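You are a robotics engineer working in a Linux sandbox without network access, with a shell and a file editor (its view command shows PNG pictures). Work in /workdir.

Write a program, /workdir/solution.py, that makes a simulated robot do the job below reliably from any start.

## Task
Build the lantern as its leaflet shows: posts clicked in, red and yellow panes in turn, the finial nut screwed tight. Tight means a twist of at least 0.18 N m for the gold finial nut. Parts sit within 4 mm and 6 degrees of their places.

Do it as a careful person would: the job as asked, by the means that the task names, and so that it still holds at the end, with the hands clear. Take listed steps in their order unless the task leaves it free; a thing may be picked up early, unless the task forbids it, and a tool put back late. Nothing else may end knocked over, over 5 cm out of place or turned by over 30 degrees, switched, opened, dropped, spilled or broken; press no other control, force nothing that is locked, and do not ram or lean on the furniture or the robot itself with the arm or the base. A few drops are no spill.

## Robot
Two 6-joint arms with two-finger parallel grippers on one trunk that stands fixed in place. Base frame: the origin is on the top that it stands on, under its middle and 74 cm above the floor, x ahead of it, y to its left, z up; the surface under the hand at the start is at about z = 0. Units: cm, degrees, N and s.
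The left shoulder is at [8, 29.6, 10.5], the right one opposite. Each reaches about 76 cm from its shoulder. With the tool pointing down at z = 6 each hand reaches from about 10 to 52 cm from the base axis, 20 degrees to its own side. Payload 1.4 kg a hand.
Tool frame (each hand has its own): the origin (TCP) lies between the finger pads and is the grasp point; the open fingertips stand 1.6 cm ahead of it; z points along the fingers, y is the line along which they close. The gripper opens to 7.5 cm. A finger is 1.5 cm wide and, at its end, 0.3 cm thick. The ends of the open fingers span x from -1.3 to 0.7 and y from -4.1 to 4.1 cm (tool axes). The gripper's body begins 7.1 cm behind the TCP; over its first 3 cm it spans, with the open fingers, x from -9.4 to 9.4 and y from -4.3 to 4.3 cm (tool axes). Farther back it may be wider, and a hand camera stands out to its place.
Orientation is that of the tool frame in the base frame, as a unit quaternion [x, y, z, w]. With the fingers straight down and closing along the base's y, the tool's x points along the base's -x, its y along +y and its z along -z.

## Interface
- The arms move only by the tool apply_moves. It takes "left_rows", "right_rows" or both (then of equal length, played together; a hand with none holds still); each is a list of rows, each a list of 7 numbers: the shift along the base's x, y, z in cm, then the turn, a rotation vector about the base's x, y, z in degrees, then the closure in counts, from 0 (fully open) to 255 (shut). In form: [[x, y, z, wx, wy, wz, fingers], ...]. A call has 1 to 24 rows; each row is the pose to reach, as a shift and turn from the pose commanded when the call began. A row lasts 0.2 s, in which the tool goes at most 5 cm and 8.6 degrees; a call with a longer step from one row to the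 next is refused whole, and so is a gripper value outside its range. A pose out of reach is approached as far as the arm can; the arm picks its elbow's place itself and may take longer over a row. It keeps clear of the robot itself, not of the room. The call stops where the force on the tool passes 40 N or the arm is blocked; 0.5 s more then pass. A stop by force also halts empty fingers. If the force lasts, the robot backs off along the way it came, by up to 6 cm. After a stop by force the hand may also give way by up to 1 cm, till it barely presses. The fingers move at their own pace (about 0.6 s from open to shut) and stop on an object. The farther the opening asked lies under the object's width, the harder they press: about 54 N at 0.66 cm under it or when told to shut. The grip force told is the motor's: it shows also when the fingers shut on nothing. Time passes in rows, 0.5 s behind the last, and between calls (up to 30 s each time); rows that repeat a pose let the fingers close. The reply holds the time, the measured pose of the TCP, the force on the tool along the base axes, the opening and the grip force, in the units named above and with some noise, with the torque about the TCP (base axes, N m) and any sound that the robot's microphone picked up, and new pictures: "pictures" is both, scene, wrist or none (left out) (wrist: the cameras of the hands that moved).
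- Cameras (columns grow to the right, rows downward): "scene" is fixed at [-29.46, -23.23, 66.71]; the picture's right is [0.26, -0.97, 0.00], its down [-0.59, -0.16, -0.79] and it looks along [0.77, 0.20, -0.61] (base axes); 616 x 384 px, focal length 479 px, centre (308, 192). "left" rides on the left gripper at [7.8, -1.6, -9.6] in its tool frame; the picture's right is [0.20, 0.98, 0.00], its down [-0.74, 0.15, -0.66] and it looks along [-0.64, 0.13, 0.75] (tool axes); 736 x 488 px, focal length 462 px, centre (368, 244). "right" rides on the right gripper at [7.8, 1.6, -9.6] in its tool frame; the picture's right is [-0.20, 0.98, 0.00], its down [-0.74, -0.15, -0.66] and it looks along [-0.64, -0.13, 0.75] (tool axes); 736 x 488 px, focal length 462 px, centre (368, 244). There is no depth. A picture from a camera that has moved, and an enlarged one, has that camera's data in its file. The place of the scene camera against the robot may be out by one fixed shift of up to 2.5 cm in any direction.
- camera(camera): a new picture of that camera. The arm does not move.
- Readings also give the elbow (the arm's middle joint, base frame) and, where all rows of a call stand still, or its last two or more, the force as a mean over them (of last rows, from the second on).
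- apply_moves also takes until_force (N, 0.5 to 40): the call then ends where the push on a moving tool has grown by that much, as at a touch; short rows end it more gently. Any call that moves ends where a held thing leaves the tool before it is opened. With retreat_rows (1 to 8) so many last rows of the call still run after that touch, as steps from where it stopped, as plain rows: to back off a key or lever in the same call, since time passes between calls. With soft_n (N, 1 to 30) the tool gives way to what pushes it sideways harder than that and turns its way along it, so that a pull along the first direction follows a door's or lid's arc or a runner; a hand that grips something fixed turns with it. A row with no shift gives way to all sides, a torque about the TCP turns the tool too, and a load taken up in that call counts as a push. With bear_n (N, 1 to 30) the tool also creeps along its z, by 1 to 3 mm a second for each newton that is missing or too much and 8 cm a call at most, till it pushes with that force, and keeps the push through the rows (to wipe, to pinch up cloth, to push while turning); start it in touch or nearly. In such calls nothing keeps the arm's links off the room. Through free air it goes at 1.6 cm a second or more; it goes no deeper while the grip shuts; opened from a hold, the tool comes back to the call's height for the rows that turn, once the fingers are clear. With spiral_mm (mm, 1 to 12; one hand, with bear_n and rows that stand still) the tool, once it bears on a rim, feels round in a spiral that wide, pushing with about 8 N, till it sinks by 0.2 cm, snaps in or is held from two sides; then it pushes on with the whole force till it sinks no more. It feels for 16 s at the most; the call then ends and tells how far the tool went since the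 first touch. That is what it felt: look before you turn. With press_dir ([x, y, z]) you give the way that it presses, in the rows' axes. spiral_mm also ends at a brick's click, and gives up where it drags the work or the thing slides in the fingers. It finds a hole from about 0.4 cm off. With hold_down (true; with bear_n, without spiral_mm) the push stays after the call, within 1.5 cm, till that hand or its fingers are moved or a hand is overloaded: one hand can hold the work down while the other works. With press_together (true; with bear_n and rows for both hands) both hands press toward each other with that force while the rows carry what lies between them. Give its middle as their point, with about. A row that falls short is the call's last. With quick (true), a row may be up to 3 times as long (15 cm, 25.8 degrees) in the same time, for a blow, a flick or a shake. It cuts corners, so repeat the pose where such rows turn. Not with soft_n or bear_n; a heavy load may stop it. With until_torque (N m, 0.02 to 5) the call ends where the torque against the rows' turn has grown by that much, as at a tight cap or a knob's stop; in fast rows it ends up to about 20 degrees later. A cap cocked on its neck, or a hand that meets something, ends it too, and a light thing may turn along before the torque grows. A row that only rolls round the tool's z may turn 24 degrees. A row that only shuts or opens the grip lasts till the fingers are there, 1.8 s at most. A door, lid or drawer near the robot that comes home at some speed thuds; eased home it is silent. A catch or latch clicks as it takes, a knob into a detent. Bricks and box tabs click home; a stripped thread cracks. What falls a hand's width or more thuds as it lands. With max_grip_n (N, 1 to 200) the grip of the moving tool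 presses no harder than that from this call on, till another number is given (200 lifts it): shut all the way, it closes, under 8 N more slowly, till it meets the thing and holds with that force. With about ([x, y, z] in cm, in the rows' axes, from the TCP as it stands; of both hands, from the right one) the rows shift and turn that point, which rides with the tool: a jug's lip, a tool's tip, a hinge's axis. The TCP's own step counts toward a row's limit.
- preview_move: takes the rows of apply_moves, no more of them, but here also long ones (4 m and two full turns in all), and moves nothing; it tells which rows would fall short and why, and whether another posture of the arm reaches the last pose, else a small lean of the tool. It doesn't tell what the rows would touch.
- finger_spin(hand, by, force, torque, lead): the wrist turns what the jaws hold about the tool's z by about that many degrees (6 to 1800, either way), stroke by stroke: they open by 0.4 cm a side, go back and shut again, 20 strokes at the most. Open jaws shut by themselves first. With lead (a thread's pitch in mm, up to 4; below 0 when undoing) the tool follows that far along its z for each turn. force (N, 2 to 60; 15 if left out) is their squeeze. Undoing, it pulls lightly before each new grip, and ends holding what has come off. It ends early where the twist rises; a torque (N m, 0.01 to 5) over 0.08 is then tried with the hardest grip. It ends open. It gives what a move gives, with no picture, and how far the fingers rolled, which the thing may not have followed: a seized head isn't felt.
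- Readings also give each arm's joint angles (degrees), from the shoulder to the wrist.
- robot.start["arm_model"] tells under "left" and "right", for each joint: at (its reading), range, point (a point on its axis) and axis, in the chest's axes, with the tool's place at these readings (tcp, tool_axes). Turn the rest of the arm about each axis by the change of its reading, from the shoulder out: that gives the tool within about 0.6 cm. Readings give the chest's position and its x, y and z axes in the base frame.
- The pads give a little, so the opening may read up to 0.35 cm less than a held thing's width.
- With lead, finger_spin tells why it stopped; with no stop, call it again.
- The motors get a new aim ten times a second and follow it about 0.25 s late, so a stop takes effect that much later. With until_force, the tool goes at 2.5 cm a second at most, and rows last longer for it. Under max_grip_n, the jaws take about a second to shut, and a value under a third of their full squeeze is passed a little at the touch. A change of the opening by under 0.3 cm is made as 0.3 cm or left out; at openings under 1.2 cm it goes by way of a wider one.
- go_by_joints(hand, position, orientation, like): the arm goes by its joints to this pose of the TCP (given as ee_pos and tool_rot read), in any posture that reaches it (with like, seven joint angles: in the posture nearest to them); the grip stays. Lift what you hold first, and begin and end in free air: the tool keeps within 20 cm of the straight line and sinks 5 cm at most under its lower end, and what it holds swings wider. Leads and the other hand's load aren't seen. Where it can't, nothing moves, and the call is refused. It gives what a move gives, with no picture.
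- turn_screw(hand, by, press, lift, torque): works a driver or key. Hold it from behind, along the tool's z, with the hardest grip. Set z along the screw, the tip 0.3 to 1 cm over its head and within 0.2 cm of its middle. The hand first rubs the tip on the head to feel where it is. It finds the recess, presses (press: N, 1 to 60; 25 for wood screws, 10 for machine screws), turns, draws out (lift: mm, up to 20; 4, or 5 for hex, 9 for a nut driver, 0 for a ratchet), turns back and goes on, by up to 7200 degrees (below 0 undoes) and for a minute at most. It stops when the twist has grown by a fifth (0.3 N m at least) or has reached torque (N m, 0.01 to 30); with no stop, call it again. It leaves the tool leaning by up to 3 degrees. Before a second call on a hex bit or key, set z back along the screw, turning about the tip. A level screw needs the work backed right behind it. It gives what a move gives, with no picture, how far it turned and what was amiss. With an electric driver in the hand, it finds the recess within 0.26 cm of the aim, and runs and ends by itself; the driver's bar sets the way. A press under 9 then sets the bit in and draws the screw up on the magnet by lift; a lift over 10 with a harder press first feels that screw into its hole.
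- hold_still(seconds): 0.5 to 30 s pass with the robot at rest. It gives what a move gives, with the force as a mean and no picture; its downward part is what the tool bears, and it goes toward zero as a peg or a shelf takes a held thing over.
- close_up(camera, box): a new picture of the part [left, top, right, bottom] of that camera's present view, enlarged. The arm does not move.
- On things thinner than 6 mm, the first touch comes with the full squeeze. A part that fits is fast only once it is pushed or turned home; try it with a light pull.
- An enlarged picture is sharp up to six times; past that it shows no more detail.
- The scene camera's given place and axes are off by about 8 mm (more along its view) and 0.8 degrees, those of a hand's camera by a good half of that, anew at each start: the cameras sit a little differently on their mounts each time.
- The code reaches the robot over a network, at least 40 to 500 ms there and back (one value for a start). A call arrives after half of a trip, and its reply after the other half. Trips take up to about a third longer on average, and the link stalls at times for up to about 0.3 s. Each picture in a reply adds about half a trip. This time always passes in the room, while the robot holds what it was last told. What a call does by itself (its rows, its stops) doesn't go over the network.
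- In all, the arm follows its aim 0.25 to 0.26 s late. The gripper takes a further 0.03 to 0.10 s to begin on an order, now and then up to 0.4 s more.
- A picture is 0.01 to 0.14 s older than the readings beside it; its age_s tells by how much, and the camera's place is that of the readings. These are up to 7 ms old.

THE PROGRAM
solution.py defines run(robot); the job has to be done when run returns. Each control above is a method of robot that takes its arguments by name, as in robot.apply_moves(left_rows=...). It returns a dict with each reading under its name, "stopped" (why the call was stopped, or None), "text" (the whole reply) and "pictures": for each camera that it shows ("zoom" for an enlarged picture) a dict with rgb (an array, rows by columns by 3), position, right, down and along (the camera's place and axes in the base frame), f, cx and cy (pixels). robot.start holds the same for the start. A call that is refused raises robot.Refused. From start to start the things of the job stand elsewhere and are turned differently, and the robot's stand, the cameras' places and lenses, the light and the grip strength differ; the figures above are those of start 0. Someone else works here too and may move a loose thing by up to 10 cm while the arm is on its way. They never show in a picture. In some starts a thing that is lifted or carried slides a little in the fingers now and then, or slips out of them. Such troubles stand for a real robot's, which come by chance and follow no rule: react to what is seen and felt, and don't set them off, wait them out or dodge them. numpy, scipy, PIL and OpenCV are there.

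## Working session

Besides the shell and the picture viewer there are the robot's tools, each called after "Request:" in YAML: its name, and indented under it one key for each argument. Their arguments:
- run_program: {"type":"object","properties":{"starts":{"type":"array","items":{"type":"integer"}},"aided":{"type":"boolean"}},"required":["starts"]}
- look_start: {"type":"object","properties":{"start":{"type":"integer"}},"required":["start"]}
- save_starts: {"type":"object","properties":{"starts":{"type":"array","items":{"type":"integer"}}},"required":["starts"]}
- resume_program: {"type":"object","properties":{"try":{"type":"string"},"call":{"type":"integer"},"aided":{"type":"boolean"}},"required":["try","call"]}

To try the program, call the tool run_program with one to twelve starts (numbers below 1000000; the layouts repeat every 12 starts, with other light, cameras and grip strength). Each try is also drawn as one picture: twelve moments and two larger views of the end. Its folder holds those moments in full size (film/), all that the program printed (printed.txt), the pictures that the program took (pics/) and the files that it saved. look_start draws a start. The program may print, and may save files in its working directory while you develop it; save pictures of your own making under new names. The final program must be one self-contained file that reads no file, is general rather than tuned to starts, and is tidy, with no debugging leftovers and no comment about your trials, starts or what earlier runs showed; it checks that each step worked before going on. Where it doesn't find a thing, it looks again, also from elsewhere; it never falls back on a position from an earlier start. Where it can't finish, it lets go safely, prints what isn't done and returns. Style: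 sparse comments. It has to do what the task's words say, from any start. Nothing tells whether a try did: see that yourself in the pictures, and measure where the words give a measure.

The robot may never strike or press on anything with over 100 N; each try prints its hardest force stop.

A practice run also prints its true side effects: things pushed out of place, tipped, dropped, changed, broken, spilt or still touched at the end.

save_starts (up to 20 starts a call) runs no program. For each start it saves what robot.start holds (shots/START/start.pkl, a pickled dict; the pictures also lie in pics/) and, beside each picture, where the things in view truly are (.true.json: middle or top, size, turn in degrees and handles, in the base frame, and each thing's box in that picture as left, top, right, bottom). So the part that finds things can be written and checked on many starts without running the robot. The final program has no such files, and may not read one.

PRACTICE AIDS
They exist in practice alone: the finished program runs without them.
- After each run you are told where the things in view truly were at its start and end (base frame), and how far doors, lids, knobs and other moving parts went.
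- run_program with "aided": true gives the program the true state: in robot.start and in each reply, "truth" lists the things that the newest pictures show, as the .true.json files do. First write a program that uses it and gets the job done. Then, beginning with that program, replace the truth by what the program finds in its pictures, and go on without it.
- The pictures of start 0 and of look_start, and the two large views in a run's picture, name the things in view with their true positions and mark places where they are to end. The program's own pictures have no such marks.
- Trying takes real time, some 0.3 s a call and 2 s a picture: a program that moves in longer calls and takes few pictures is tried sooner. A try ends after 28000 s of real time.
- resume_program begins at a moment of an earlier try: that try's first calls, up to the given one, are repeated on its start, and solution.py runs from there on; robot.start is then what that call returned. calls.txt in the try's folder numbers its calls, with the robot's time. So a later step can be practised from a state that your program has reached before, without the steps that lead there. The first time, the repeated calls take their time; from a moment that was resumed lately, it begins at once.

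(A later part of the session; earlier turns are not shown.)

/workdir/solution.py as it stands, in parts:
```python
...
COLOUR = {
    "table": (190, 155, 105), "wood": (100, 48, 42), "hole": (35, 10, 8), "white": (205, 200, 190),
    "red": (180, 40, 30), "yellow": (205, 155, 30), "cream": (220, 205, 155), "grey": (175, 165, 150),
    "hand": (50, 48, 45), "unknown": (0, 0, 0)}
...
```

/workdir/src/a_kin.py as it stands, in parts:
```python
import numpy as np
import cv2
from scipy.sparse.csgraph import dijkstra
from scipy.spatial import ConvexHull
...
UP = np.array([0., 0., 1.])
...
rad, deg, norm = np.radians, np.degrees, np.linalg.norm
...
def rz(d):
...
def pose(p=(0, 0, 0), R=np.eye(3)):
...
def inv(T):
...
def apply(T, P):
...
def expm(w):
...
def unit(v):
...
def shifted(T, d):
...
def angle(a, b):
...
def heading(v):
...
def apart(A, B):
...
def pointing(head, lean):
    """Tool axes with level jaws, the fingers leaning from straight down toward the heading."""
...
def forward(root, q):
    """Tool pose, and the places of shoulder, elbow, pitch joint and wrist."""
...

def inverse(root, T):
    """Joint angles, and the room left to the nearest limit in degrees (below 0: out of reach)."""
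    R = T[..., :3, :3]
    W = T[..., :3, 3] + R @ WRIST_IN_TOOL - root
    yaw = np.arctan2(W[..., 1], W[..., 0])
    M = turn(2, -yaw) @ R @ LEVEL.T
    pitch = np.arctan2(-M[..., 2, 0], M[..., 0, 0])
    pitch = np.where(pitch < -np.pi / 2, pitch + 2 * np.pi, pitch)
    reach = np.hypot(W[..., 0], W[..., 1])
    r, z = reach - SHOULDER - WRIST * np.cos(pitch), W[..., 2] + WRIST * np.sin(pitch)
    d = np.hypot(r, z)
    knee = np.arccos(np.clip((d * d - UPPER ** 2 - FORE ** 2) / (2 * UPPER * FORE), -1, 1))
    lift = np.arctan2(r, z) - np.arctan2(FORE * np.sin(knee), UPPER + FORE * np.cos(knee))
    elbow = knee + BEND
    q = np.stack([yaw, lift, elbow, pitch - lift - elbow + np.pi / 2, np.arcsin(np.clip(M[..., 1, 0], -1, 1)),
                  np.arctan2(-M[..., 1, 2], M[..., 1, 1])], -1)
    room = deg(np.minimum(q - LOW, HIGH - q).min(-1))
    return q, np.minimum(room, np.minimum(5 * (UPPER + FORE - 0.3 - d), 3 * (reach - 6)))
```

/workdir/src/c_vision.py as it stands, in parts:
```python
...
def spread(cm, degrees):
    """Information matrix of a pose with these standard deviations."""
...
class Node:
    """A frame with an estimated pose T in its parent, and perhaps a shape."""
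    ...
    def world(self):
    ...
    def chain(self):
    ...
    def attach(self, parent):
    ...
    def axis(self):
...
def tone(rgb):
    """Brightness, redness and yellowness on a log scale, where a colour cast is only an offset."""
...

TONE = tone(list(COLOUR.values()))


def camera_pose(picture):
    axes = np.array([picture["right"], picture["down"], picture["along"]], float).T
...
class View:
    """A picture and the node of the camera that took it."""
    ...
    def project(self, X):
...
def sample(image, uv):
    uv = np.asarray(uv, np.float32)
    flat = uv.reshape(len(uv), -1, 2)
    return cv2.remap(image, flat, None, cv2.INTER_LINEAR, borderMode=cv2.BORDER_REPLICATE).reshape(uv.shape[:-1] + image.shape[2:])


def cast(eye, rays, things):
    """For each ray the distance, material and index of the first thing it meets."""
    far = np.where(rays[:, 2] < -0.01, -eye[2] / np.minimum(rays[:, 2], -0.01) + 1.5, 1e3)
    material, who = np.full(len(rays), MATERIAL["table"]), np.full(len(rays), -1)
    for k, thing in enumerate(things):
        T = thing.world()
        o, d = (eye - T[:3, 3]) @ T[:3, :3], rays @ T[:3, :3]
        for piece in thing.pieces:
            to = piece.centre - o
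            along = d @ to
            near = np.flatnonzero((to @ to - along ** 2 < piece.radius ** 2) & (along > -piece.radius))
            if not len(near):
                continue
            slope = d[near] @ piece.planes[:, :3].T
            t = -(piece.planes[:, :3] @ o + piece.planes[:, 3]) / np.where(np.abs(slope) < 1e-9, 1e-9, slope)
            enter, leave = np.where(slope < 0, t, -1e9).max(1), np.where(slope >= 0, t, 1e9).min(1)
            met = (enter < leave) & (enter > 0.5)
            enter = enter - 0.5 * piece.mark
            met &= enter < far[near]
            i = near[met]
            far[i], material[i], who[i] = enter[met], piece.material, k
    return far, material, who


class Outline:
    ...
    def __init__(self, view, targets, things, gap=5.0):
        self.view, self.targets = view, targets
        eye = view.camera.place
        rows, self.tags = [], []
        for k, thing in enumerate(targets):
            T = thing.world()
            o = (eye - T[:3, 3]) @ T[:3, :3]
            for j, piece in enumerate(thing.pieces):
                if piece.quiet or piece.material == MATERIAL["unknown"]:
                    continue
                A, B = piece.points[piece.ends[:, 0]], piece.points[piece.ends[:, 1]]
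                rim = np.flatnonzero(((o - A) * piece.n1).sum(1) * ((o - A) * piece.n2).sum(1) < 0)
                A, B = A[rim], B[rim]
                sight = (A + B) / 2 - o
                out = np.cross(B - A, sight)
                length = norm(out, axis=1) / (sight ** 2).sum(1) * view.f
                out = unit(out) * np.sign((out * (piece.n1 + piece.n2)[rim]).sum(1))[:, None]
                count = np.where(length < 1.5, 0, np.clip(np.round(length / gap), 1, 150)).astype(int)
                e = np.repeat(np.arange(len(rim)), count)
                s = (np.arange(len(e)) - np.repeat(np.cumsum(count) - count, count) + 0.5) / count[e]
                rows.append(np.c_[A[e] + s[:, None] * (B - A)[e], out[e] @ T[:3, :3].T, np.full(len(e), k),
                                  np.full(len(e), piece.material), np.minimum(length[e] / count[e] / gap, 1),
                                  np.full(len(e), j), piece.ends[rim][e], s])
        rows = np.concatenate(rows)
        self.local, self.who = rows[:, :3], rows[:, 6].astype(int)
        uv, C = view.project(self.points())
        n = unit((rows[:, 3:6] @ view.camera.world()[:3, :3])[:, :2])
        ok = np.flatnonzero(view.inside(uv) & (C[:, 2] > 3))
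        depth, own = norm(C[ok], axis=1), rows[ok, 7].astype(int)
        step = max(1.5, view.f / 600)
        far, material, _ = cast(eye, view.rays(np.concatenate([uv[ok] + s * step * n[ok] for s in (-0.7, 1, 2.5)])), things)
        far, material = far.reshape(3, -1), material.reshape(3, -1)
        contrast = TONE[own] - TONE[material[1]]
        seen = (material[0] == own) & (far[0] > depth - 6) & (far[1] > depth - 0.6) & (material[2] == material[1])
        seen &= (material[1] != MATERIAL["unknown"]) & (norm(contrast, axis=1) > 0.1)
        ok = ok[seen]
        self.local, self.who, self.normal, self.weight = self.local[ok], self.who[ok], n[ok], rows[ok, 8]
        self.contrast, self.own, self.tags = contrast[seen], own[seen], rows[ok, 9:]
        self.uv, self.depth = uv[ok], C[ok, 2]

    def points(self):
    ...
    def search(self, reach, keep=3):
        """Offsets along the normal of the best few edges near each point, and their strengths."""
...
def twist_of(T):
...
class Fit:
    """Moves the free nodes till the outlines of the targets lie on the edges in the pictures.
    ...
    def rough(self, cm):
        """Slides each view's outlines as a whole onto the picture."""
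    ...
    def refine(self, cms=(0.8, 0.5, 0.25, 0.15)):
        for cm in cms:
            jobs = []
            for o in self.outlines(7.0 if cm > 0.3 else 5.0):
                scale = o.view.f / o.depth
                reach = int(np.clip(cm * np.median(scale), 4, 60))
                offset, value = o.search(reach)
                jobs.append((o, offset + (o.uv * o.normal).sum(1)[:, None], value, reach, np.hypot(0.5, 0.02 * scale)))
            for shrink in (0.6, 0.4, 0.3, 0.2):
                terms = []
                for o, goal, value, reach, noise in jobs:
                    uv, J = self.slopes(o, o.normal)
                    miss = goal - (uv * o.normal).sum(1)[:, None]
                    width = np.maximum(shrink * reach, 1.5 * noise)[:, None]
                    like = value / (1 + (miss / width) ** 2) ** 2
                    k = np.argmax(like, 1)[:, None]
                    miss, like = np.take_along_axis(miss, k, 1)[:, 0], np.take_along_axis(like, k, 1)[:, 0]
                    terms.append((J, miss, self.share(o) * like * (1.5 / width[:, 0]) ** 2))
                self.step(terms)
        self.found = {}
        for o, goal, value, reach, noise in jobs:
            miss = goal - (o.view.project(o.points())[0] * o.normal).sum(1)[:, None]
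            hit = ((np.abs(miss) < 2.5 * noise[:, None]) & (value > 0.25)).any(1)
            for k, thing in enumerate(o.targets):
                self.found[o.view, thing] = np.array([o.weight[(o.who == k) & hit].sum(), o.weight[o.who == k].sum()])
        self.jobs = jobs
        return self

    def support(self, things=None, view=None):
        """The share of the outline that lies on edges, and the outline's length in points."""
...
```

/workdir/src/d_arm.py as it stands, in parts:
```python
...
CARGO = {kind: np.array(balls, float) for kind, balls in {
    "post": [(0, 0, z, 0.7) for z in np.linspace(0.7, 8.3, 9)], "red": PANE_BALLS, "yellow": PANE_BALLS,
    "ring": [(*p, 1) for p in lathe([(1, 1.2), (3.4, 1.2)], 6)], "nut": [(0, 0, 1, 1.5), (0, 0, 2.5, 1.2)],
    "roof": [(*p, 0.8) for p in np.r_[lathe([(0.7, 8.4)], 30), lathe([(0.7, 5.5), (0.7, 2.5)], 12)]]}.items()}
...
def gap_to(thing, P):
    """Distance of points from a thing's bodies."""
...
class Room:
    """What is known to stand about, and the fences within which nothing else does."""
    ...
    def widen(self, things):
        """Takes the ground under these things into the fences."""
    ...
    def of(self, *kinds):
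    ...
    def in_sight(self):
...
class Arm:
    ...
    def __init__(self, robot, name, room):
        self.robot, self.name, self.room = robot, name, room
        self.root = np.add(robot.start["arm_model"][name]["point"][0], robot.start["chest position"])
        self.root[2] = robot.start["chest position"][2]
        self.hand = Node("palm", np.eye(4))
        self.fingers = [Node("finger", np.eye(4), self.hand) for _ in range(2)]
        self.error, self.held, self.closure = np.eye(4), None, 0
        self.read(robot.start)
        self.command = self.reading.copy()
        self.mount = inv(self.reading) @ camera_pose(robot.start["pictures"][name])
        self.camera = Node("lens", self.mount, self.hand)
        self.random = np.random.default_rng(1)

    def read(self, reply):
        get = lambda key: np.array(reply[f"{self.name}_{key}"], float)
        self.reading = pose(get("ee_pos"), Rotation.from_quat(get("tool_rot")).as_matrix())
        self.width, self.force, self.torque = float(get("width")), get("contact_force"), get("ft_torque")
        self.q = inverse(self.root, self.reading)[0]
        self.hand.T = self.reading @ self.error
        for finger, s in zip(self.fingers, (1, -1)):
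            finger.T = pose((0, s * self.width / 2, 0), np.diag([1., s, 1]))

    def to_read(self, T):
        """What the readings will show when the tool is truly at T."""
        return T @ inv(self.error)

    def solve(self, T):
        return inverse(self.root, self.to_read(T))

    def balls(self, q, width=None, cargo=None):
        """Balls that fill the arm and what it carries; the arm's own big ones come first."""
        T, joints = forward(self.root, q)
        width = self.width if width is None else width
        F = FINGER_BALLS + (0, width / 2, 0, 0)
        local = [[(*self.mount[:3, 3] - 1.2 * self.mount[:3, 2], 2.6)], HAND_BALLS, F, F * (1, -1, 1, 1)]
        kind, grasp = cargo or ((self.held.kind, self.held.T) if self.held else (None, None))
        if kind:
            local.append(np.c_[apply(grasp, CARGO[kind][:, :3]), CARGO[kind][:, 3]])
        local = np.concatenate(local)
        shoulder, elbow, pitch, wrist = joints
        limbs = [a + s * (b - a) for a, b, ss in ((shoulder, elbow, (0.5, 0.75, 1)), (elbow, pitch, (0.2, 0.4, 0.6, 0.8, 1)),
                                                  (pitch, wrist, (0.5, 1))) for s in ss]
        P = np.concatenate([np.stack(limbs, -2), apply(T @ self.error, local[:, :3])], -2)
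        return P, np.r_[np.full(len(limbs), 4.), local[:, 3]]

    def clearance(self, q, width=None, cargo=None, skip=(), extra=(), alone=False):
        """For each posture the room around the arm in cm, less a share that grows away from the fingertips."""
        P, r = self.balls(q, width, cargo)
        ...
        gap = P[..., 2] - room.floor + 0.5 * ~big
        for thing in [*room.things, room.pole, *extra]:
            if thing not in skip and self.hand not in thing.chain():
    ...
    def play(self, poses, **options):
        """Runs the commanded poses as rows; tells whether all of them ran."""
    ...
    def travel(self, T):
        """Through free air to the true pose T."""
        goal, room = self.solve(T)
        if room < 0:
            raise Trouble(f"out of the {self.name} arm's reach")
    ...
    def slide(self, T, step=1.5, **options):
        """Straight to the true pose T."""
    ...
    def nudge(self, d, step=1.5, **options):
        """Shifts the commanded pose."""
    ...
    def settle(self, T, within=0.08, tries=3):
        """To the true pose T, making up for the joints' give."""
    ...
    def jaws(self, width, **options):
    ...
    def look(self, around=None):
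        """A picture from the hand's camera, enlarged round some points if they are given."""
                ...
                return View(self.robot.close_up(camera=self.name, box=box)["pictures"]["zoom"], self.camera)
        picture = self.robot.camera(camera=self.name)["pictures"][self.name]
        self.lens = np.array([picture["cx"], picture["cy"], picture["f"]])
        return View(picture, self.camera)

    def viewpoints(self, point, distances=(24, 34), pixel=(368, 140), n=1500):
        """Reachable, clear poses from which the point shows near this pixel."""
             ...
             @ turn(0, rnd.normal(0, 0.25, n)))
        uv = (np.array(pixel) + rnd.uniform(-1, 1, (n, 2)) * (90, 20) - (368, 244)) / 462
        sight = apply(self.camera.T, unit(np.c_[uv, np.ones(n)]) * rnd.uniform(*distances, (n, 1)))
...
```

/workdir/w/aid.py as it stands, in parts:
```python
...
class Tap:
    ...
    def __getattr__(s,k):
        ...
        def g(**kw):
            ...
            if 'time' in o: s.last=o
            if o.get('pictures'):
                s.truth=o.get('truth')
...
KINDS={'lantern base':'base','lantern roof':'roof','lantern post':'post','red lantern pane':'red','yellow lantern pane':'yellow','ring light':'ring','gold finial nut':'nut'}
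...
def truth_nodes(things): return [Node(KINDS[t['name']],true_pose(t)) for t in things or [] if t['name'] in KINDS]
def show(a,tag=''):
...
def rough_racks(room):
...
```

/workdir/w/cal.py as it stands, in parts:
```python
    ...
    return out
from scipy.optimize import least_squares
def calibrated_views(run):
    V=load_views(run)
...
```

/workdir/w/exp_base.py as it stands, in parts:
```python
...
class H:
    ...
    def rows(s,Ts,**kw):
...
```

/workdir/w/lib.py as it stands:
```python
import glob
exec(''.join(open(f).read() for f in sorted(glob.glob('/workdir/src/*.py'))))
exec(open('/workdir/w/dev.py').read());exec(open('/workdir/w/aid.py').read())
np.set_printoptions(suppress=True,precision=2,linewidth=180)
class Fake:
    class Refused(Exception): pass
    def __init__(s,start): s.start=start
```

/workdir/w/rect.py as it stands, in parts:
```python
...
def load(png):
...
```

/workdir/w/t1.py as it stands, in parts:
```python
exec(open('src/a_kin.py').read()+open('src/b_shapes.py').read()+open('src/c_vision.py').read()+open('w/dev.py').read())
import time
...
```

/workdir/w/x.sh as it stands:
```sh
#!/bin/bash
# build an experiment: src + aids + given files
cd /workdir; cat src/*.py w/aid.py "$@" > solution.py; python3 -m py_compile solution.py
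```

View /workdir/w/b.png

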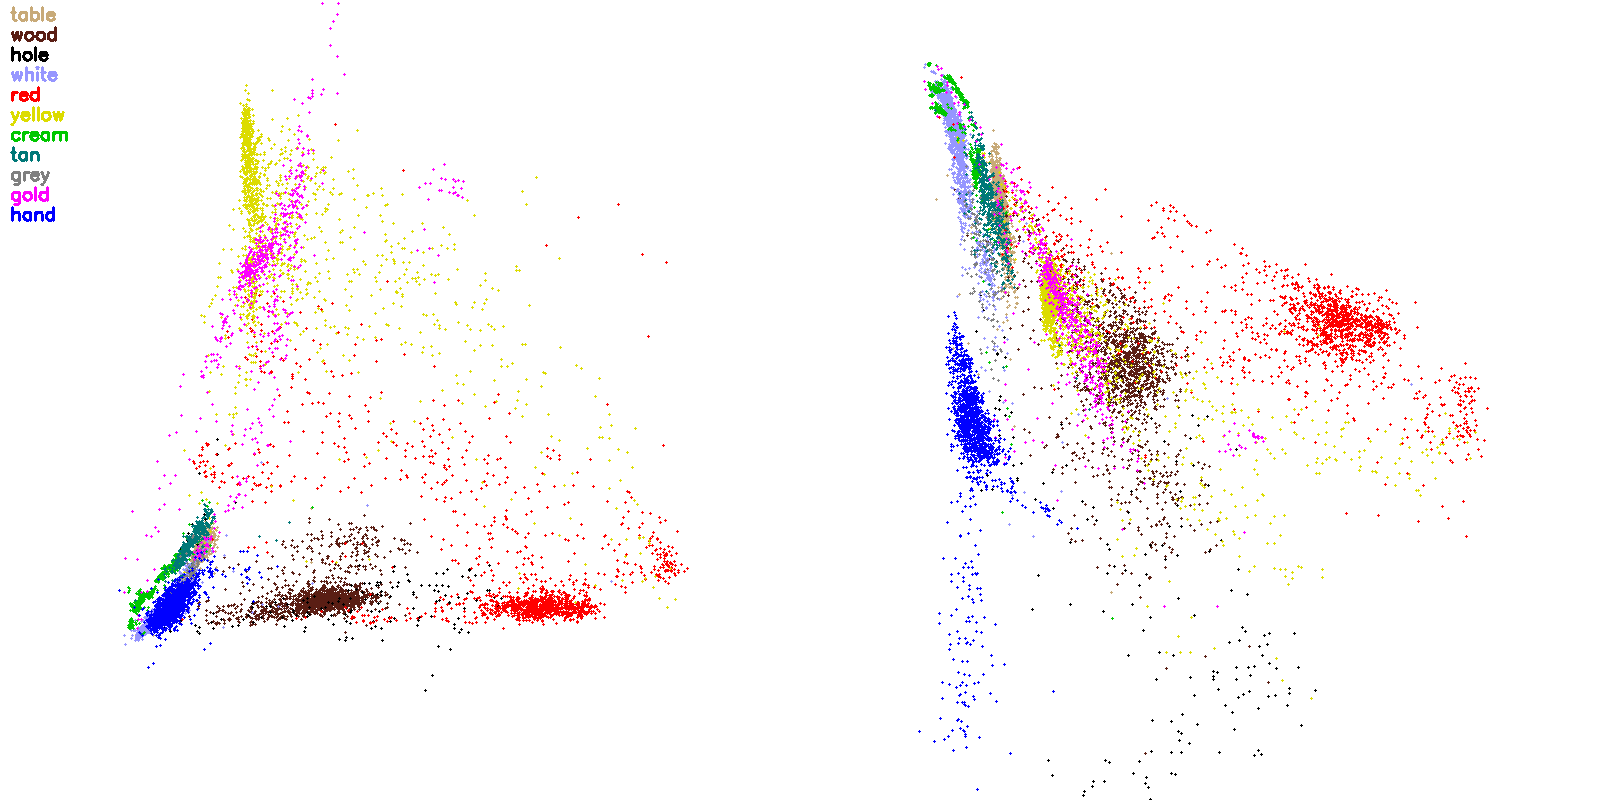

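```bash
cd /workdir
python3 - <<'E'
import re
s=open('src/b_shapes.py').read()
D={};exec(re.search(r'DIM = dict\(.*?\)\n',s,re.S).group(0),D);print(D['DIM'])
E
cat > src/b_shapes.py <<'E'


# ------------------------------------------------------------------ shapes

# Brightness, redness and yellowness of each material against the table's (see tone).
TONES = {
    "table": (0, 0, 0), "wood": (-0.45, 0.33, -0.11), "hole": (-1.05, 0.42, -0.11), "white": (0.17, -0.12, -0.15),
    "red": (-0.33, 0.9, -0.1), "yellow": (-0.24, 0.14, 0.67), "gold": (-0.27, 0.16, 0.6), "cream": (0.23, -0.1, -0.06),
    "tan": (-0.01, -0.03, 0.01), "grey": (-0.13, -0.06, -0.08), "hand": (-0.57, -0.08, -0.13), "unknown": (0, 0, 0)}
MATERIAL = {name: i for i, name in enumerate(TONES)}
TONE = np.array(list(TONES.values()))
DECK, CIRCLE, APOTHEM, ROD_TOP = 2.47, 7.23, 6.26, 14.3


class Piece:
    """A convex piece of a thing. Marks lie on a surface; quiet pieces only hide others."""

    def __init__(self, points, material, mark=False, quiet=False):
        self.points = P = np.asarray(points, float)
        self.material, self.mark, self.quiet = MATERIAL[material], mark, quiet or material == "unknown"
        hull = ConvexHull(P)
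        self.planes = np.unique(np.round(hull.equations, 4), axis=0)
        face = np.repeat(np.arange(len(hull.simplices)), 3)
        other = hull.neighbors.ravel()
        n1, n2 = hull.equations[face, :3], hull.equations[other, :3]
        keep = (face < other) & ((n1 * n2).sum(1) < 0.99995)
        self.ends = hull.simplices[:, [[1, 2], [0, 2], [0, 1]]].reshape(-1, 2)[keep]
        self.n1, self.n2 = n1[keep], n2[keep]
        self.centre = (P.min(0) + P.max(0)) / 2
        self.radius = norm(P - self.centre, axis=1).max()


def lathe(profile, n=24, at=(0, 0)):
    a = np.arange(n) * 2 * np.pi / n
    return np.array([(at[0] + r * np.cos(t), at[1] + r * np.sin(t), z) for z, r in profile for t in a])


def block(x, y, z0, z1, at=(0, 0)):
    return np.array([(at[0] + i * x / 2, at[1] + j * y / 2, z) for i in (-1, 1) for j in (-1, 1) for z in (z0, z1)])


def rounded(x, y, r, z0, z1):
    corner = lathe([(z0, r), (z1, r)], 8)
    return np.concatenate([corner + (i * (x / 2 - r), j * (y / 2 - r), 0) for i in (-1, 1) for j in (-1, 1)])


SHAPE = {
    "base": [Piece(lathe([(0, 9.4), (0.66, 9.4), (0.72, 9.34)], 6), "wood"),
             Piece(lathe([(0.3, 8.95), (DECK - 0.06, 8.95), (DECK, 8.89)], 6), "wood"),
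             Piece(lathe([(DECK, 0.38), (ROD_TOP - 0.15, 0.38), (ROD_TOP, 0.26)], 16), "gold")]
    + [Piece(lathe([(DECK - 0.02, 0.56), (DECK - 0.01, 0.56)], 16, (CIRCLE, 0)) @ rz(a).T, "hole", mark=True)
       for a in range(0, 360, 60)]
    + [Piece(block(0.51, 5.28, DECK - 0.02, DECK - 0.01, (APOTHEM, 0)) @ rz(a).T, "hole", mark=True)
       for a in range(30, 360, 60)],
    "roof": [Piece(lathe([(0, 9.41), (1.1, 9.41)], 6), "wood"),
             Piece(lathe([(1.1, 9.41), (1.4, 3)], 6), "red"),
             Piece(lathe([(1.3, 5.5), (2.7, 1.9)], 6), "red", quiet=True),
             Piece(lathe([(2.1, 1.9), (3.58, 1.9)]), "red", quiet=True),
             Piece(lathe([(3.58, 1.9), (3.6, 1.9)]), "gold"),
             Piece(lathe([(3.6, 0.5), (3.61, 0.5)], 16), "hole", mark=True)],
    "post": [Piece(lathe(profile, 16), "wood") for profile in (
        [(0, 0.3), (0.15, 0.44), (1.2, 0.44)], [(1.2, 0.675), (2.4, 0.675), (2.6, 0.565)],
        [(2.6, 0.565), (2.8, 0.675), (3.05, 0.675), (3.3, 0.605)], [(3.3, 0.605), (6.9, 0.605)],
        [(6.9, 0.605), (7.15, 0.675), (7.4, 0.675), (7.6, 0.565)], [(7.6, 0.565), (7.8, 0.675), (8.9, 0.675), (9, 0.575)])],
    "red": [Piece(block(5.06, 0.39, 0, 9.1), "red")],
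    "yellow": [Piece(block(5.06, 0.39, 0, 9.1), "yellow")],
    "ring": [Piece(lathe([(0, 2.1), (1.4, 2.1)]), "grey"), Piece(lathe([(1.4, 2), (4.38, 2)]), "tan"),
             Piece(lathe([(4.38, 2), (4.4, 2)]), "cream"), Piece(lathe([(4.4, 0.5), (4.41, 0.5)], 16), "hole", mark=True)],
    "nut": [Piece(lathe([(0, 1.37), (1.44, 1.37)]), "gold"),
            Piece(lathe([(1.44, 0.58), (1.86, 0.97), (2.42, 1.19), (3, 1.07), (3.7, 0.32)]), "gold")],
    "post rack": [Piece(rounded(12, 19, 0.4, 0.17, 2), "white")],
    "pane rack": [Piece(rounded(16, 19, 0.4, 0.17, 2), "white")],
    "finger": [Piece([(0.75, -0.08, 1.39), (0.75, 0.17, 1.39), (-0.51, -0.09, 1.38), (-0.51, 0.25, 1.38),
                      (0.79, 0.05, -1.31), (0.79, 0.63, -1.31), (-1.7, 0.4, -1.31)], "hand"),
               Piece([(-0.51, -0.09, 1.38), (0.79, 0.05, -1.31), (0.79, 0.63, -1.31), (-4.39, 0.12, -2.87), (-4.8, 1, -2.87),
                      (0.79, 2.2, -5.09), (0.23, 2.52, -6.77), (0.2, 0.4, -6.77), (-6.2, 0.5, -6.77), (-6.2, 1.8, -6.77)], "hand")],
    "palm": [Piece(points, "unknown") for points in (
        block(10.4, 9, -9.4, -6.7, (-4.3, 0)), block(11, 13, -7.4, -6.4, (-4.4, 0)), block(4, 4, -6.7, -4.9, (-7.8, 0)),
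        lathe([(-24, 3.6), (-9, 3.2)], 8, (-4.4, 0)), block(7, 1.2, -12.6, -11.3, (2, 0)))],
    "lens": [Piece(block(3.6, 3.6, -3.4, 0), "unknown")]}
E
python3 - <<'E'
s=open('src/c_vision.py').read()
s=s.replace('''TONE = tone(list(COLOUR.values()))


''','')
s=s.replace('if piece.quiet or piece.material == MATERIAL["unknown"]:','if piece.quiet:')
s=s.replace('''        rows, self.tags = [], []
''','''        rows = []
''').replace('''np.minimum(length[e] / count[e] / gap, 1),
                                  np.full(len(e), j), piece.ends[rim][e], s])''','''np.minimum(length[e] / count[e] / gap, 1)])''')
s=s.replace("for j, piece in enumerate(thing.pieces):\n                if piece.quiet","for piece in thing.pieces:\n                if piece.quiet")
s=s.replace("self.contrast, self.own, self.tags = contrast[seen], own[seen], rows[ok, 9:]","self.contrast = contrast[seen]")
s=s.replace('''    flat = uv.reshape(len(uv), -1, 2)
''','''    if not uv.size:
        return np.zeros(uv.shape[:-1] + image.shape[2:], np.float32)
    flat = uv.reshape(len(uv), -1, 2)
''')
s=s.replace("        self.found = {}\n        for o, goal","        self.found = {}\n        for o, goal")
open('src/c_vision.py','w').write(s)
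s=open('src/a_kin.py').read()
s=s.replace("def inverse(root, T):","def inverse(root, T, zero=0):").replace("np.arctan2(-M[..., 1, 2], M[..., 1, 1])], -1)\n","np.arctan2(-M[..., 1, 2], M[..., 1, 1])], -1) - zero\n")
s=s.replace("from scipy.sparse","from scipy.optimize import least_squares\nfrom scipy.sparse")
open('src/a_kin.py','w').write(s)
s=open('src/d_arm.py').read()
s=s.replace('''        self.error, self.held, self.closure = np.eye(4), None, 0
''','''        self.zero, self.tool, self.error = np.zeros(6), np.eye(4), np.eye(4)
        self.held, self.closure, self.lens = None, 0, np.array([robot.start["pictures"][name][k] for k in ("cx", "cy", "f")])
''')
s=s.replace('''        self.q = inverse(self.root, self.reading)[0]
        self.hand.T = self.reading @ self.error
''','''        self.put(inverse(self.root, self.reading)[0])
''')
s=s.replace('''    def to_read(self, T):
        """What the readings will show when the tool is truly at T."""
        return T @ inv(self.error)

    def solve(self, T):
        return inverse(self.root, self.to_read(T))
''','''    def put(self, q):
        self.q, self.hand.T = q, self.true(q)[0]

    def true(self, q):
        T, joints = forward(self.root, q + self.zero)
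        return T @ self.tool @ self.error, joints

    def trust(self):
        """Keeps what a fit found about the hand's pose."""
        self.error = self.error @ inv(self.true(self.q)[0]) @ self.hand.T

    def solve(self, T):
        return inverse(self.root, T @ inv(self.tool @ self.error), self.zero)

    def to_read(self, T):
        """What the readings will show when the tool is truly at T."""
        return forward(self.root, self.solve(T)[0])[0]
''')
s=s.replace("        T, joints = forward(self.root, q)\n        width =","        T, joints = self.true(q)\n        width =").replace("apply(T @ self.error, local[:, :3])","apply(T, local[:, :3])")
s=s.replace('''        goal, room = self.solve(T)
        if room < 0:''','''        if apart(self.hand.T, T)[0] > 12:
            self.error = np.eye(4)
        goal, room = self.solve(T)
        if room < 0:''')
s=s.replace('''        picture = self.robot.camera(camera=self.name)["pictures"][self.name]
        self.lens = np.array([picture["cx"], picture["cy"], picture["f"]])
        return View(picture, self.camera)''','''        return View(self.robot.camera(camera=self.name)["pictures"][self.name], self.camera)''')
s=s.replace("rnd.uniform(-1, 1, (n, 2)) * (90, 20) - (368, 244)) / 462","rnd.uniform(-1, 1, (n, 2)) * (90, 20) - self.lens[:2]) / self.lens[2]")
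open('src/d_arm.py','w').write(s)
E
cat > src/f_job.py <<'E'


# ----------------------------------------------------------------- handling

# Ways to hold each part: pinches (height on the part, offset across it, depth along the fingers, merit),
# its width there, the opening for the approach, the grip in N, and how many turns about its axis look alike.
Hold = namedtuple("Hold", "pinches width opening grip turns")
PANE = Hold([(8.1, x, 0.4, -abs(x) / 2) for x in (-1.2, -0.6, 0, 0.6, 1.2)], 0.39, 2.4, 40, 2)
HOLD = {"post": Hold([(7.9, 0, 0.1, 0)], 1.35, 3.4, 200, 36), "red": PANE, "yellow": PANE,
        "ring": Hold([(3.2, 0, 0.7, 0), (3.7, 0, 0.9, -1)], 4, 6.4, 20, 36),
        "roof": Hold([(3.3, 0, 0.9, 0)], 3.7, 6, 200, 6), "nut": Hold([(0.85, 0, 0.9, 0)], 2.7, 4.8, 40, 36)}
FLAT = np.diag(1 / np.r_[0.2, 0.2, 0.03, rad([0.1, 0.1, 0.6])] ** 2)
Plan = namedtuple("Plan", "score arm grasp pick place")


def grasps(kind):
    """Tool poses in the part's frame, and their merits."""
    hold, leans = HOLD[kind], np.arange(-65, 66, 5)
    found = [(pose((x, 0, z), pointing(a, lean)) @ pose((0, 0, -depth)), merit - abs(lean - 10) / 15)
             for z, x, depth, merit in hold.pinches for lean in leans for a in ((0, 15, 30, 45) if kind == "roof" else (0,))]
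    return np.array([g for g, _ in found]), np.array([m for _, m in found])


def alike(kind):
    n = HOLD[kind].turns
    return pose(R=rz(np.arange(n) * 360 / n))


def backed(T, cm):
    return T @ pose((0, 0, -cm))


class Seat:
    """Where a part belongs on a holder, and its way in: shifts from there, the last one just clear of the hole."""

    def __init__(self, kind, holder, T, way):
        self.kind, self.node, self.way, self.part = kind, Node(None, T, holder), np.array(way, float), None

    def shifts(self):
        return self.way @ self.node.parent.world()[:3, :3].T


class Job:
    def __init__(self, robot):
        self.robot, self.room = robot, Room(robot)

    def family(self, thing):
        return [t for t in self.room.things if thing in t.chain()]

    def fit_mounts(self):
        for arm in self.room.arms:
            view = View(self.robot.start["pictures"][arm.name], arm.camera)
            fit = Fit([(view, arm.fingers)], {arm.camera: (arm.mount, spread(0.45, 0.45))}, [arm.hand, *arm.fingers])
            fit.rough(1.4).refine((0.6, 0.4, 0.2, 0.1))
            print("mount", arm.name, np.round(fit.support(), 2))

    def calibrate(self):
        """Finds the joints' zero errors from several sightings of the base."""
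        room, base, seen = self.room, self.base, []
        for arm in room.arms:
            T, q = arm.viewpoints(base.place + (0, 0, 3), (22, 32), (368, 120), 4000)
            P, r = arm.balls(q)
            high = (P[..., 2] - r).min(1) > 15.5
            T, q, been = T[high], q[high], [arm.q]
            for _ in range(4):
                i = np.argmax(norm(q[:, None] - np.array(been), axis=2).min(1))
                been.append(q[i])
                arm.travel(T[i])
                fit = Fit([(arm.look(), self.family(base))], {arm.hand: (arm.hand.T.copy(), spread(1, 3))}, room.in_sight())
                share, length = fit.rough(4).refine((1.2, 0.8, 0.5, 0.25, 0.15)).support()
                if share > 0.7 and length > 150:
                    seen.append((arm, arm.q, inv(base.T) @ arm.hand.T))
            self.park(arm)

        def misses(x):
            T, out = pose((x[0], x[1], 0), rz(x[2])), [x[3:] / np.tile(np.repeat([rad(1.5), 0.1, rad(0.4)], (6, 3, 3)), 2)]
            for arm, q, relative in seen:
                y = x[3:].reshape(2, 12)[room.arms.index(arm)]
                model = forward(arm.root, q + y[:6])[0] @ pose(y[6:9], expm(y[9:]))
                out.append(twist_of(inv(model) @ T @ relative) / np.repeat([0.1, rad(0.2)], 3))
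            return np.concatenate(out)

        found = least_squares(misses, np.r_[base.place[:2], heading(base.T[:3, 0]), np.zeros(24)], x_scale="jac")
        print("calib", len(seen), np.round(np.sqrt(np.mean(found.fun[24:] ** 2)), 2), (found.x[:2] - base.place[:2]).round(2), deg(found.x[3:].reshape(2, 12)[:, :6]).round(1))
        base.T = pose((*found.x[:2], 0), rz(found.x[2]))
        for arm, y in zip(room.arms, found.x[3:].reshape(2, 12)):
            arm.zero, arm.tool, arm.error = y[:6], pose(y[6:9], expm(y[9:])), np.eye(4)
            arm.put(arm.q)

    def park(self, arm):
        arm.travel(pose((27, 0.93 * arm.root[1], 27), pointing(0, 32)))

    def fix(self, arms, anchor, part=None, around=None):
        """Looks with these hands and refines their poses, the anchor's and that of a part in a hand."""
        targets = self.family(anchor) + ([part] if part else [])
        free = {arm.hand: (arm.hand.T.copy(), spread(0.2, 0.4)) for arm in arms}
        free[anchor] = (anchor.T.copy(), FLAT)
        if part:
            A = np.kron(np.eye(2), part.T[:3, :3])
            free[part] = (part.T.copy(), A.T @ spread([0.15, 0.03, 0.15], [0.5, 1.5, 0.5]) @ A)
        fit = Fit([(arm.look(around), targets) for arm in arms], free, self.room.in_sight()).refine()
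        for arm in arms:
            arm.trust()
        self.last = fit
        return fit

    def ease(self, arm, kind, T, shifts, G, skip):
        """For tool poses T that hold the part by G, how easy it is to come, hold and leave; -inf where it can't."""
        hold = HOLD[kind]
        stages = [(T, hold.opening, 0), (backed(T, 2.5), hold.opening, 0.3), (backed(T, 5), hold.opening, 0.5)]
        stages += [(shifted(T, d), hold.width, 0) for d in shifts]
        solved = [arm.solve(S) for S, _, _ in stages]
        room = np.min([r for _, r in solved], 0)
        ok = np.nonzero((room > 3) & (np.abs(solved[0][0][..., 4]) < 1.25))
        gap = np.full(len(ok[0]), 1.2)
        for (q, _), (_, width, more) in zip(solved, stages):
            live = gap > 0
            if live.any():
                gap[live] = np.minimum(gap[live], arm.clearance(q[ok][live], width, False, skip, alone=True) - more)
        score = np.full(room.shape, -np.inf)
        score[ok] = np.where(gap > 0.1, 3 * gap + np.minimum(room[ok], 12) / 4 - np.abs(solved[0][0][ok][:, 4]), -np.inf)
        return score

    def plan(self, part, seat):
        """The best arm and grasp to take the part from where it is to the seat."""
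        (G, merit), S, best = grasps(part.kind), alike(part.kind), None
        for arm in self.room.arms:
            pick, place = (node.world() @ S[None] @ G[:, None] for node in (part, seat.node))
            a = self.ease(arm, part.kind, pick, [(0, 0, 1.5), (0, 0, 3)], G, [part])
            i = np.flatnonzero(a.max(1) > -np.inf)
            if len(i):
                b = self.ease(arm, part.kind, place[i], seat.shifts(), G[i], [part])
                score = merit[i] + a[i].max(1) + b.max(1)
                k = np.argmax(score)
                if score[k] > (best.score if best else -np.inf):
                    best = Plan(score[k], arm, G[i[k]], pick[i[k], np.argmax(a[i[k]])], place[i[k], np.argmax(b[k])])
        return best

    def watch(self, arm, points, poses):
        """Sets the other hand where its camera sees the points while this one works at the poses."""
        other, here = self.room.other(arm), arm.q
        T, q = other.viewpoints(points.mean(0), (22, 36), (368, 120), 2500)
        T, q = np.r_[other.hand.T[None], T], np.r_[other.q[None], q]
        gap = np.full(len(q), 9.)
        for posture in arm.solve(np.array(poses))[0]:
            arm.put(posture)
            gap = np.minimum(gap, other.clearance(q))
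        B, r = arm.balls(arm.q[None], cargo=False)
        own = unit(points.mean(0) - arm.camera.place)
        arm.put(here)
        camera = T @ other.camera.T
        C = apply(inv(camera), points)
        uv = other.lens[:2] + other.lens[2] * C[..., :2] / np.maximum(C[..., 2:], 1)
        shown = (uv > 30).all(2) & (uv[..., 0] < 700) & (uv[..., 1] < 160 + np.abs(uv[..., 0] - 380))
        sight = points + unit(camera[:, None, :3, 3] - points)[:, None] * np.arange(1, 22, 1.)[:, None, None]
        shown &= (norm(sight[..., None, :] - B[0], axis=-1) > r + 0.2).all((1, 3))
        for thing in self.room.things:
            if arm.hand not in thing.chain():
                shown &= (gap_to(thing, sight) > 0.05).all(1)
        way = unit(points.mean(0) - camera[:, :3, 3])
        P, s = other.balls(q)
        score = (6 * shown.mean(1) + 2 * norm(np.cross(way, own), axis=1) - norm(C.mean(1), axis=1) / 15 - 3 * np.abs(way[:, 2] + 0.6)
                 + np.minimum(gap, 4) / 2 + np.minimum((P[..., 2] - s).min(1), 16) / 5)
        score[0] += 0.8
        score[gap < 1.5] = -np.inf
        i = np.argmax(score)
        print("watch", i, len(q), shown[i].mean().round(2), gap[i].round(1), score[i].round(1), way[i].round(2))
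        if score[i] == -np.inf:
            self.park(other)
        elif i:
            other.travel(T[i])

    def take(self, part, plan):
        arm, hold = plan.arm, HOLD[part.kind]
        anchor, grasp = part.chain()[-1], inv(part.world()) @ plan.pick
        arm.jaws(hold.opening)
        arm.travel(backed(plan.pick, 5))
        fit = self.fix([arm], anchor)
        report(self, fit, "pre " + part.kind)
        arm.slide(backed(part.world() @ grasp, 1.5))
        arm.settle(part.world() @ grasp, 0.12, 2)
        report(self, self.fix([arm], anchor), "at " + part.kind)
        arm.settle(part.world() @ grasp, 0.12, 2)
        arm.jaws(0, max_grip_n=hold.grip)
        show(arm, "closed")
        part.attach(arm.hand)
        middle = apply(part.T, (0, 0, hold.pinches[0][0]))
        part.T[1, 3] -= middle[1]
        arm.held = part
        arm.nudge((0, 0, 3), 0.7)
        show(arm, "lifted")
E
python3 - <<'E'
s=open('/workdir/src/a_kin.py').read()
s=s.replace("import numpy as np\n","from collections import namedtuple\n\nimport numpy as np\n")
open('/workdir/src/a_kin.py','w').write(s)
s=open('/workdir/src/d_arm.py').read()
s=s.replace('''def balls(self, q, width=None, cargo=None):''','''def balls(self, q, width=None, cargo=True):''').replace('''        kind, grasp = cargo or ((self.held.kind, self.held.T) if self.held else (None, None))
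        if kind:
            local.append(np.c_[apply(grasp, CARGO[kind][:, :3]), CARGO[kind][:, 3]])
''','''        if cargo and self.held:
            local.append(np.c_[apply(self.held.T, CARGO[self.held.kind][:, :3]), CARGO[self.held.kind][:, 3]])
''').replace("def clearance(self, q, width=None, cargo=None, skip=(), extra=(), alone=False):","def clearance(self, q, width=None, cargo=True, skip=(), alone=False):").replace("[*room.things, room.pole, *extra]","[*room.things, room.pole]")
open('/workdir/src/d_arm.py','w').write(s)
E
cat >> w/aid.py <<'E'
def draw(fit,view):
    im=(255*(np.clip(view.rgb,0,255)/255)**.8).astype(np.uint8)
    for o,goal,value,reach,noise in getattr(fit,'jobs',[]):
        if o.view is not view: continue
        uv=view.project(o.points())[0];miss=goal-(uv*o.normal).sum(1)[:,None]
        hit=((np.abs(miss)<2.5*noise[:,None])&(value>.25)).any(1)
        for u,h in zip(uv,hit): cv2.circle(im,tuple(np.round(u*8).astype(int)),7,(0,255,0) if h else (0,0,255),-1,cv2.LINE_AA,3)
    return im
def report(job,fit,tag):
    n=job.robot.n;s=[]
    for k,(view,tg) in enumerate(fit.looks):
        s.append('/'.join('%.2f:%d'%fit.support([t],view) for t in tg if t in fit.free)+' all %.2f:%d'%fit.support(None,view))
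        Image.fromarray(draw(fit,view)).save(f'f{n:03d}_{k}_{tag.replace(" ","_")}.jpg',quality=88)
    mv=' '.join(f"{nd.kind}{(twist_of(inv(T0)@nd.T)*[10,10,10,57,57,57]).round(1).tolist()}" for nd,(T0,_) in fit.free.items())
    print(f'[{n}] {tag}:',' | '.join(s),mv)
def true_of(job,node):
    L=[t for t in job.robot.truth or [] if KINDS.get(t['name'])==node.kind]
    if not L: return None
    c=apply(node.world(),[0,0,L[0]['size'][2]/2]);t=min(L,key=lambda t:norm(c-t['centre']));return (np.round(c,2).tolist(),t['centre'],t['yaw'],t['tilt'],t['foot_top_z'])
def truth_setup(job):
    room=job.room;room.things=truth_nodes(job.robot.truth);rough_racks(room);room.widen(room.things)
    for p in room.of('post'): p.attach(room.of('post rack')[0])
    for p in room.of('red','yellow'): p.attach(room.of('pane rack')[0])
    job.base=room.of('base')[0]
def truth_update(job):
    for t in truth_nodes(job.robot.truth):
        for n in job.room.of(t.kind):
            if t.kind in('base','roof','ring','nut') and n.parent is None and norm(n.place-t.place)>1.5: print('MOVED',t.kind);n.T=t.T
E
cat > w/x2.py <<'E'
def hover(job,arm,part,seat,place):
    rel=inv(seat.node.world())@place@part.T
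    rel=pose((0,0,0),rz(heading(rel[:3,0]) if HOLD[part.kind].turns>6 else round(heading(rel[:3,0])/(360/HOLD[part.kind].turns))*360/HOLD[part.kind].turns))
    goal=lambda d=(0,0,0): shifted(seat.node.world()@rel@inv(part.T),d)
    arm.travel(goal(seat.shifts()[0]));arms=[arm,job.room.other(arm)]
    job.robot.camera(camera='scene');truth_update(job)
    report(job,job.fix(arms,job.base,part),'over '+part.kind)
    for d in seat.shifts()[1:]: arm.slide(goal(d),.8)
    for k in range(3):
        arm.settle(goal(seat.shifts()[-1]))
        report(job,job.fix(arms,job.base,part),'hover '+part.kind)
        miss=(goal(seat.shifts()[-1])@part.T)[:3,3]-part.place;print('  miss',miss.round(2),'tilt',angle(part.axis,UP).round(1),true_of(job,part))
        if norm(miss[:2])<.1: break
    return goal,arms
def release(job,arm,part,seat):
    arm.jaws(HOLD[part.kind].opening);show(arm,'open');arm.held=None;part.attach(job.base);arm.slide(backed(arm.hand.T,5));seat.part=part
    arms=job.room.arms
    free={a.hand:(a.hand.T.copy(),spread(.2,.4)) for a in arms};free[job.base]=(job.base.T.copy(),FLAT);free[part]=(part.T.copy(),spread(.3,3))
    fit=Fit([(a.look(),job.family(job.base)) for a in arms],free,job.room.in_sight()).refine();report(job,fit,'done '+part.kind)
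    print('  seated',(part.place-seat.node.place).round(2),angle(part.axis,UP).round(1),true_of(job,part),true_of(job,job.base))
def run(robot):
    robot=Tap(robot);job=Job(robot);room=job.room
    try:
        truth_setup(job);job.fit_mounts()
        for a in room.arms: a.jaws(0);job.park(a)
        job.calibrate()
        ring=room.of('ring')[0];seat=Seat('ring',job.base,pose((0,0,DECK)),[(0,0,13.5),(0,0,12.3)])
        plan=job.plan(ring,seat);print(plan.score,plan.arm.name,angle(plan.grasp[:3,2],-UP));arm=plan.arm
        job.watch(arm,job.base.place+np.array([[0,0,14.3],[0,0,17],[0,0,8],[0,0,2.6]]),[plan.pick,shifted(plan.place,(0,0,12)),plan.place])
        job.take(ring,plan);goal,arms=hover(job,arm,ring,seat,plan.place)
        for z in (11.3,10,7,3.5,0.3):
            arm.slide(goal((0,0,z)),.5);show(arm,f'down {z} at {ring.place[2]-DECK:.2f}')
        release(job,arm,ring,seat)
        seats=[Seat('post',job.base,pose(R=rz(a))@pose((CIRCLE,0,DECK-1.2)),[(0,0,3.5),(0,0,1.7)]) for a in range(0,360,60)]
        seats.sort(key=lambda s:s.node.place[1])
        for k,seat in enumerate(seats[:3]):
            plans=[(job.plan(p,seat),p) for p in room.of('post') if job.base not in p.chain()]
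            plan,post=max([x for x in plans if x[0]],key=lambda x:x[0].score);print(plan.score,plan.arm.name,angle(plan.grasp[:3,2],-UP));arm=plan.arm
            job.watch(arm,seat.node.place+np.array([[0,0,1.4],[0,0,3],[0,0,6]]),[plan.pick,shifted(plan.place,(0,0,4)),plan.place])
            job.take(post,plan);goal,arms=hover(job,arm,post,seat,plan.place)
            if k==0:
                for z in (1,.6,.2,-.2,-.6,-1,-1.5,-2,-2.5):
                    arm.slide(goal((0,0,z)),.3);show(arm,f'down {z} at {(post.place-seat.node.place).round(2)}')
                    if arm.force[2]>45: break
                arm.slide(goal((0,0,0)),.5)
            else:
                arm.slide(goal((0,0,.2)),.3);show(arm,f'down at {(post.place-seat.node.place).round(2)}')
                arm.play([arm.command]*10,bear_n=15*k,press_dir=[0,0,-1]);show(arm,f'bear at {(post.place-seat.node.place).round(2)}')
            release(job,arm,post,seat)
    except Exception: traceback.print_exc()
E
w/x.sh w/x2.py; cat > w/t2.py <<'E'
exec(open('w/lib.py').read())
for s in (4,0,7):
    d=pickle.load(open(f'shots/{s}/start.pkl','rb'));r=Fake(d);r.truth=json.load(open(f'shots/{s}/pics/000_scene.true.json'))['things'];job=Job(r);truth_setup(job);room=job.room
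    ring=room.of('ring')[0];seat=Seat('ring',job.base,pose((0,0,DECK)),[(0,0,13.5),(0,0,12.3)])
    t=time.time();p=job.plan(ring,seat);print(time.time()-t,p and (p.score,p.arm.name,angle(p.grasp[:3,2],-UP),p.grasp[:3,2],deg(p.arm.solve(p.place)[0])))
    for a in range(0,360,60):
        seat=Seat('post',job.base,pose(R=rz(a))@pose((CIRCLE,0,DECK-1.2)),[(0,0,3.5),(0,0,1.7)])
        t=time.time();p=job.plan(room.of('post')[0],seat);print(round(time.time()-t,2),p and (p.score.round(1),p.arm.name,angle(p.grasp[:3,2],-UP).round(),deg(p.arm.solve(p.place)[0])))
E
python3 w/t2.py
```

```text
{'b4': 0.319, 'deck': 2.473, 'body': 8.949, 'flange': 9.4, 'flange_h': 0.718, 'bevel': 0.06, 'circle': 7.231, 'socket': 0.559, 'slot_x': 5.278, 'slot_y': 0.507, 'sunk': 0.01, 'rod': 0.381, 'rod_h': 14.3, 'eave': 9.414, 'eave_h': 1.105, 'boss': 1.895, 'boss_h': 3.597, 'post_r': 0.674, 'shaft': 0.607, 'tenon': 0.44, 'pane_x': 5.06, 'pane_y': 0.39, 'pane_h': 9.1, 'ring0': 2.1, 'ring1': 2.0, 'ring_h0': 1.4, 'ring_h': 4.4, 'nut_r': 1.363, 'nut_h': 1.445, 'b0': 0.582, 'b1': 0.959, 'b1z': 1.86, 'b2': 1.178, 'b2z': 2.425, 'b3': 1.072, 'b3z': 2.993, 'nut_top': 3.7, 'prx': 12.0, 'pry': 19.0, 'nrx': 16.0, 'nry': 19.0, 'rack_h': 2.0, 'rack_foot': 0.17, 'pair': 4.3}
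0.1134181022644043 None
0.35 (np.float64(13.1), 'left', np.float64(10.0), array([-63.98,  23.06,  83.15,  64.51,  -3.73,  21.72]))
0.31 (np.float64(13.2), 'left', np.float64(10.0), array([-73.84,  26.8 ,  77.79,  65.42,  -0.38,   2.13]))
0.27 (np.float64(12.1), 'left', np.float64(20.0), array([-76.35,  34.6 ,  66.49,  60.06,   6.83, -19.21]))
0.26 (np.float64(11.3), 'left', np.float64(30.0), array([-69.81,  36.19,  66.5 ,  47.36,   1.9 ,  -3.3 ]))
0.27 (np.float64(11.6), 'left', np.float64(25.0), array([-61.71,  38.74,  60.89,  55.48,   2.41,  -5.18]))
0.3 (np.float64(12.8), 'left', np.float64(15.0), array([-57.36,  32.58,  69.19,  63.4 ,  -2.23,   8.35]))
0.5105791091918945 (np.float64(9.679205564472381), 'right', np.float64(25.000000000000004), array([-0.42,  0.  , -0.91]), array([  8.83,   6.37, 120.46,  45.92,  23.99, 107.37]))
0.19 (np.float64(11.4), 'left', np.float64(30.0), array([-48.76,  34.65,  68.99,  46.37,   0.88,  -1.53]))
0.23 (np.float64(12.4), 'left', np.float64(20.0), array([-55.58,  34.69,  66.46,  58.85,  -0.49,   1.34]))
0.22 (np.float64(12.3), 'right', np.float64(5.0), array([ 30.93,   5.43, 105.58,  64.57,  -2.34,  27.84]))
0.2 (np.float64(12.2), 'right', np.float64(5.0), array([ 13.85,   5.1 , 105.91,  66.55,  -4.37,  60.75]))
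0.17 (np.float64(11.8), 'right', np.float64(5.0), array([15.58, 23.34, 83.03, 68.64, -0.22,  2.57]))
0.16 (np.float64(8.6), 'right', np.float64(10.0), array([ 13.19,  25.46,  82.98,  69.77,   9.84, 100.34]))
0.7253880500793457 (np.float64(9.48802055666223), 'right', np.float64(25.000000000000004), array([-0.42,  0.  , -0.91]), array([  56.14,    3.43,  123.62,   46.57,  -24.22, -105.23]))
0.24 (np.float64(10.9), 'right', np.float64(40.0), array([ 19.12, -21.98, 135.63,  28.26,  13.25, -16.29]))
0.23 (np.float64(10.8), 'right', np.float64(40.0), array([ 19.53,  -3.56, 121.14,  26.54,  19.02, -24.26]))
0.26 (np.float64(11.8), 'left', np.float64(25.0), array([-48.49,  37.53,  62.82,  55.09,  -4.84,  10.46]))
0.32 (np.float64(12.8), 'left', np.float64(15.0), array([-52.42,  30.58,  72.25,  62.51,   3.19, -12.01]))
0.32 (np.float64(12.8), 'left', np.float64(15.0), array([-62.14,  29.83,  73.37,  62.5 ,  -4.55,  17.29]))
0.27 (np.float64(11.8), 'left', np.float64(25.0), array([-66.55,  35.65,  65.91,  53.58,   2.76,  -5.94]))
```

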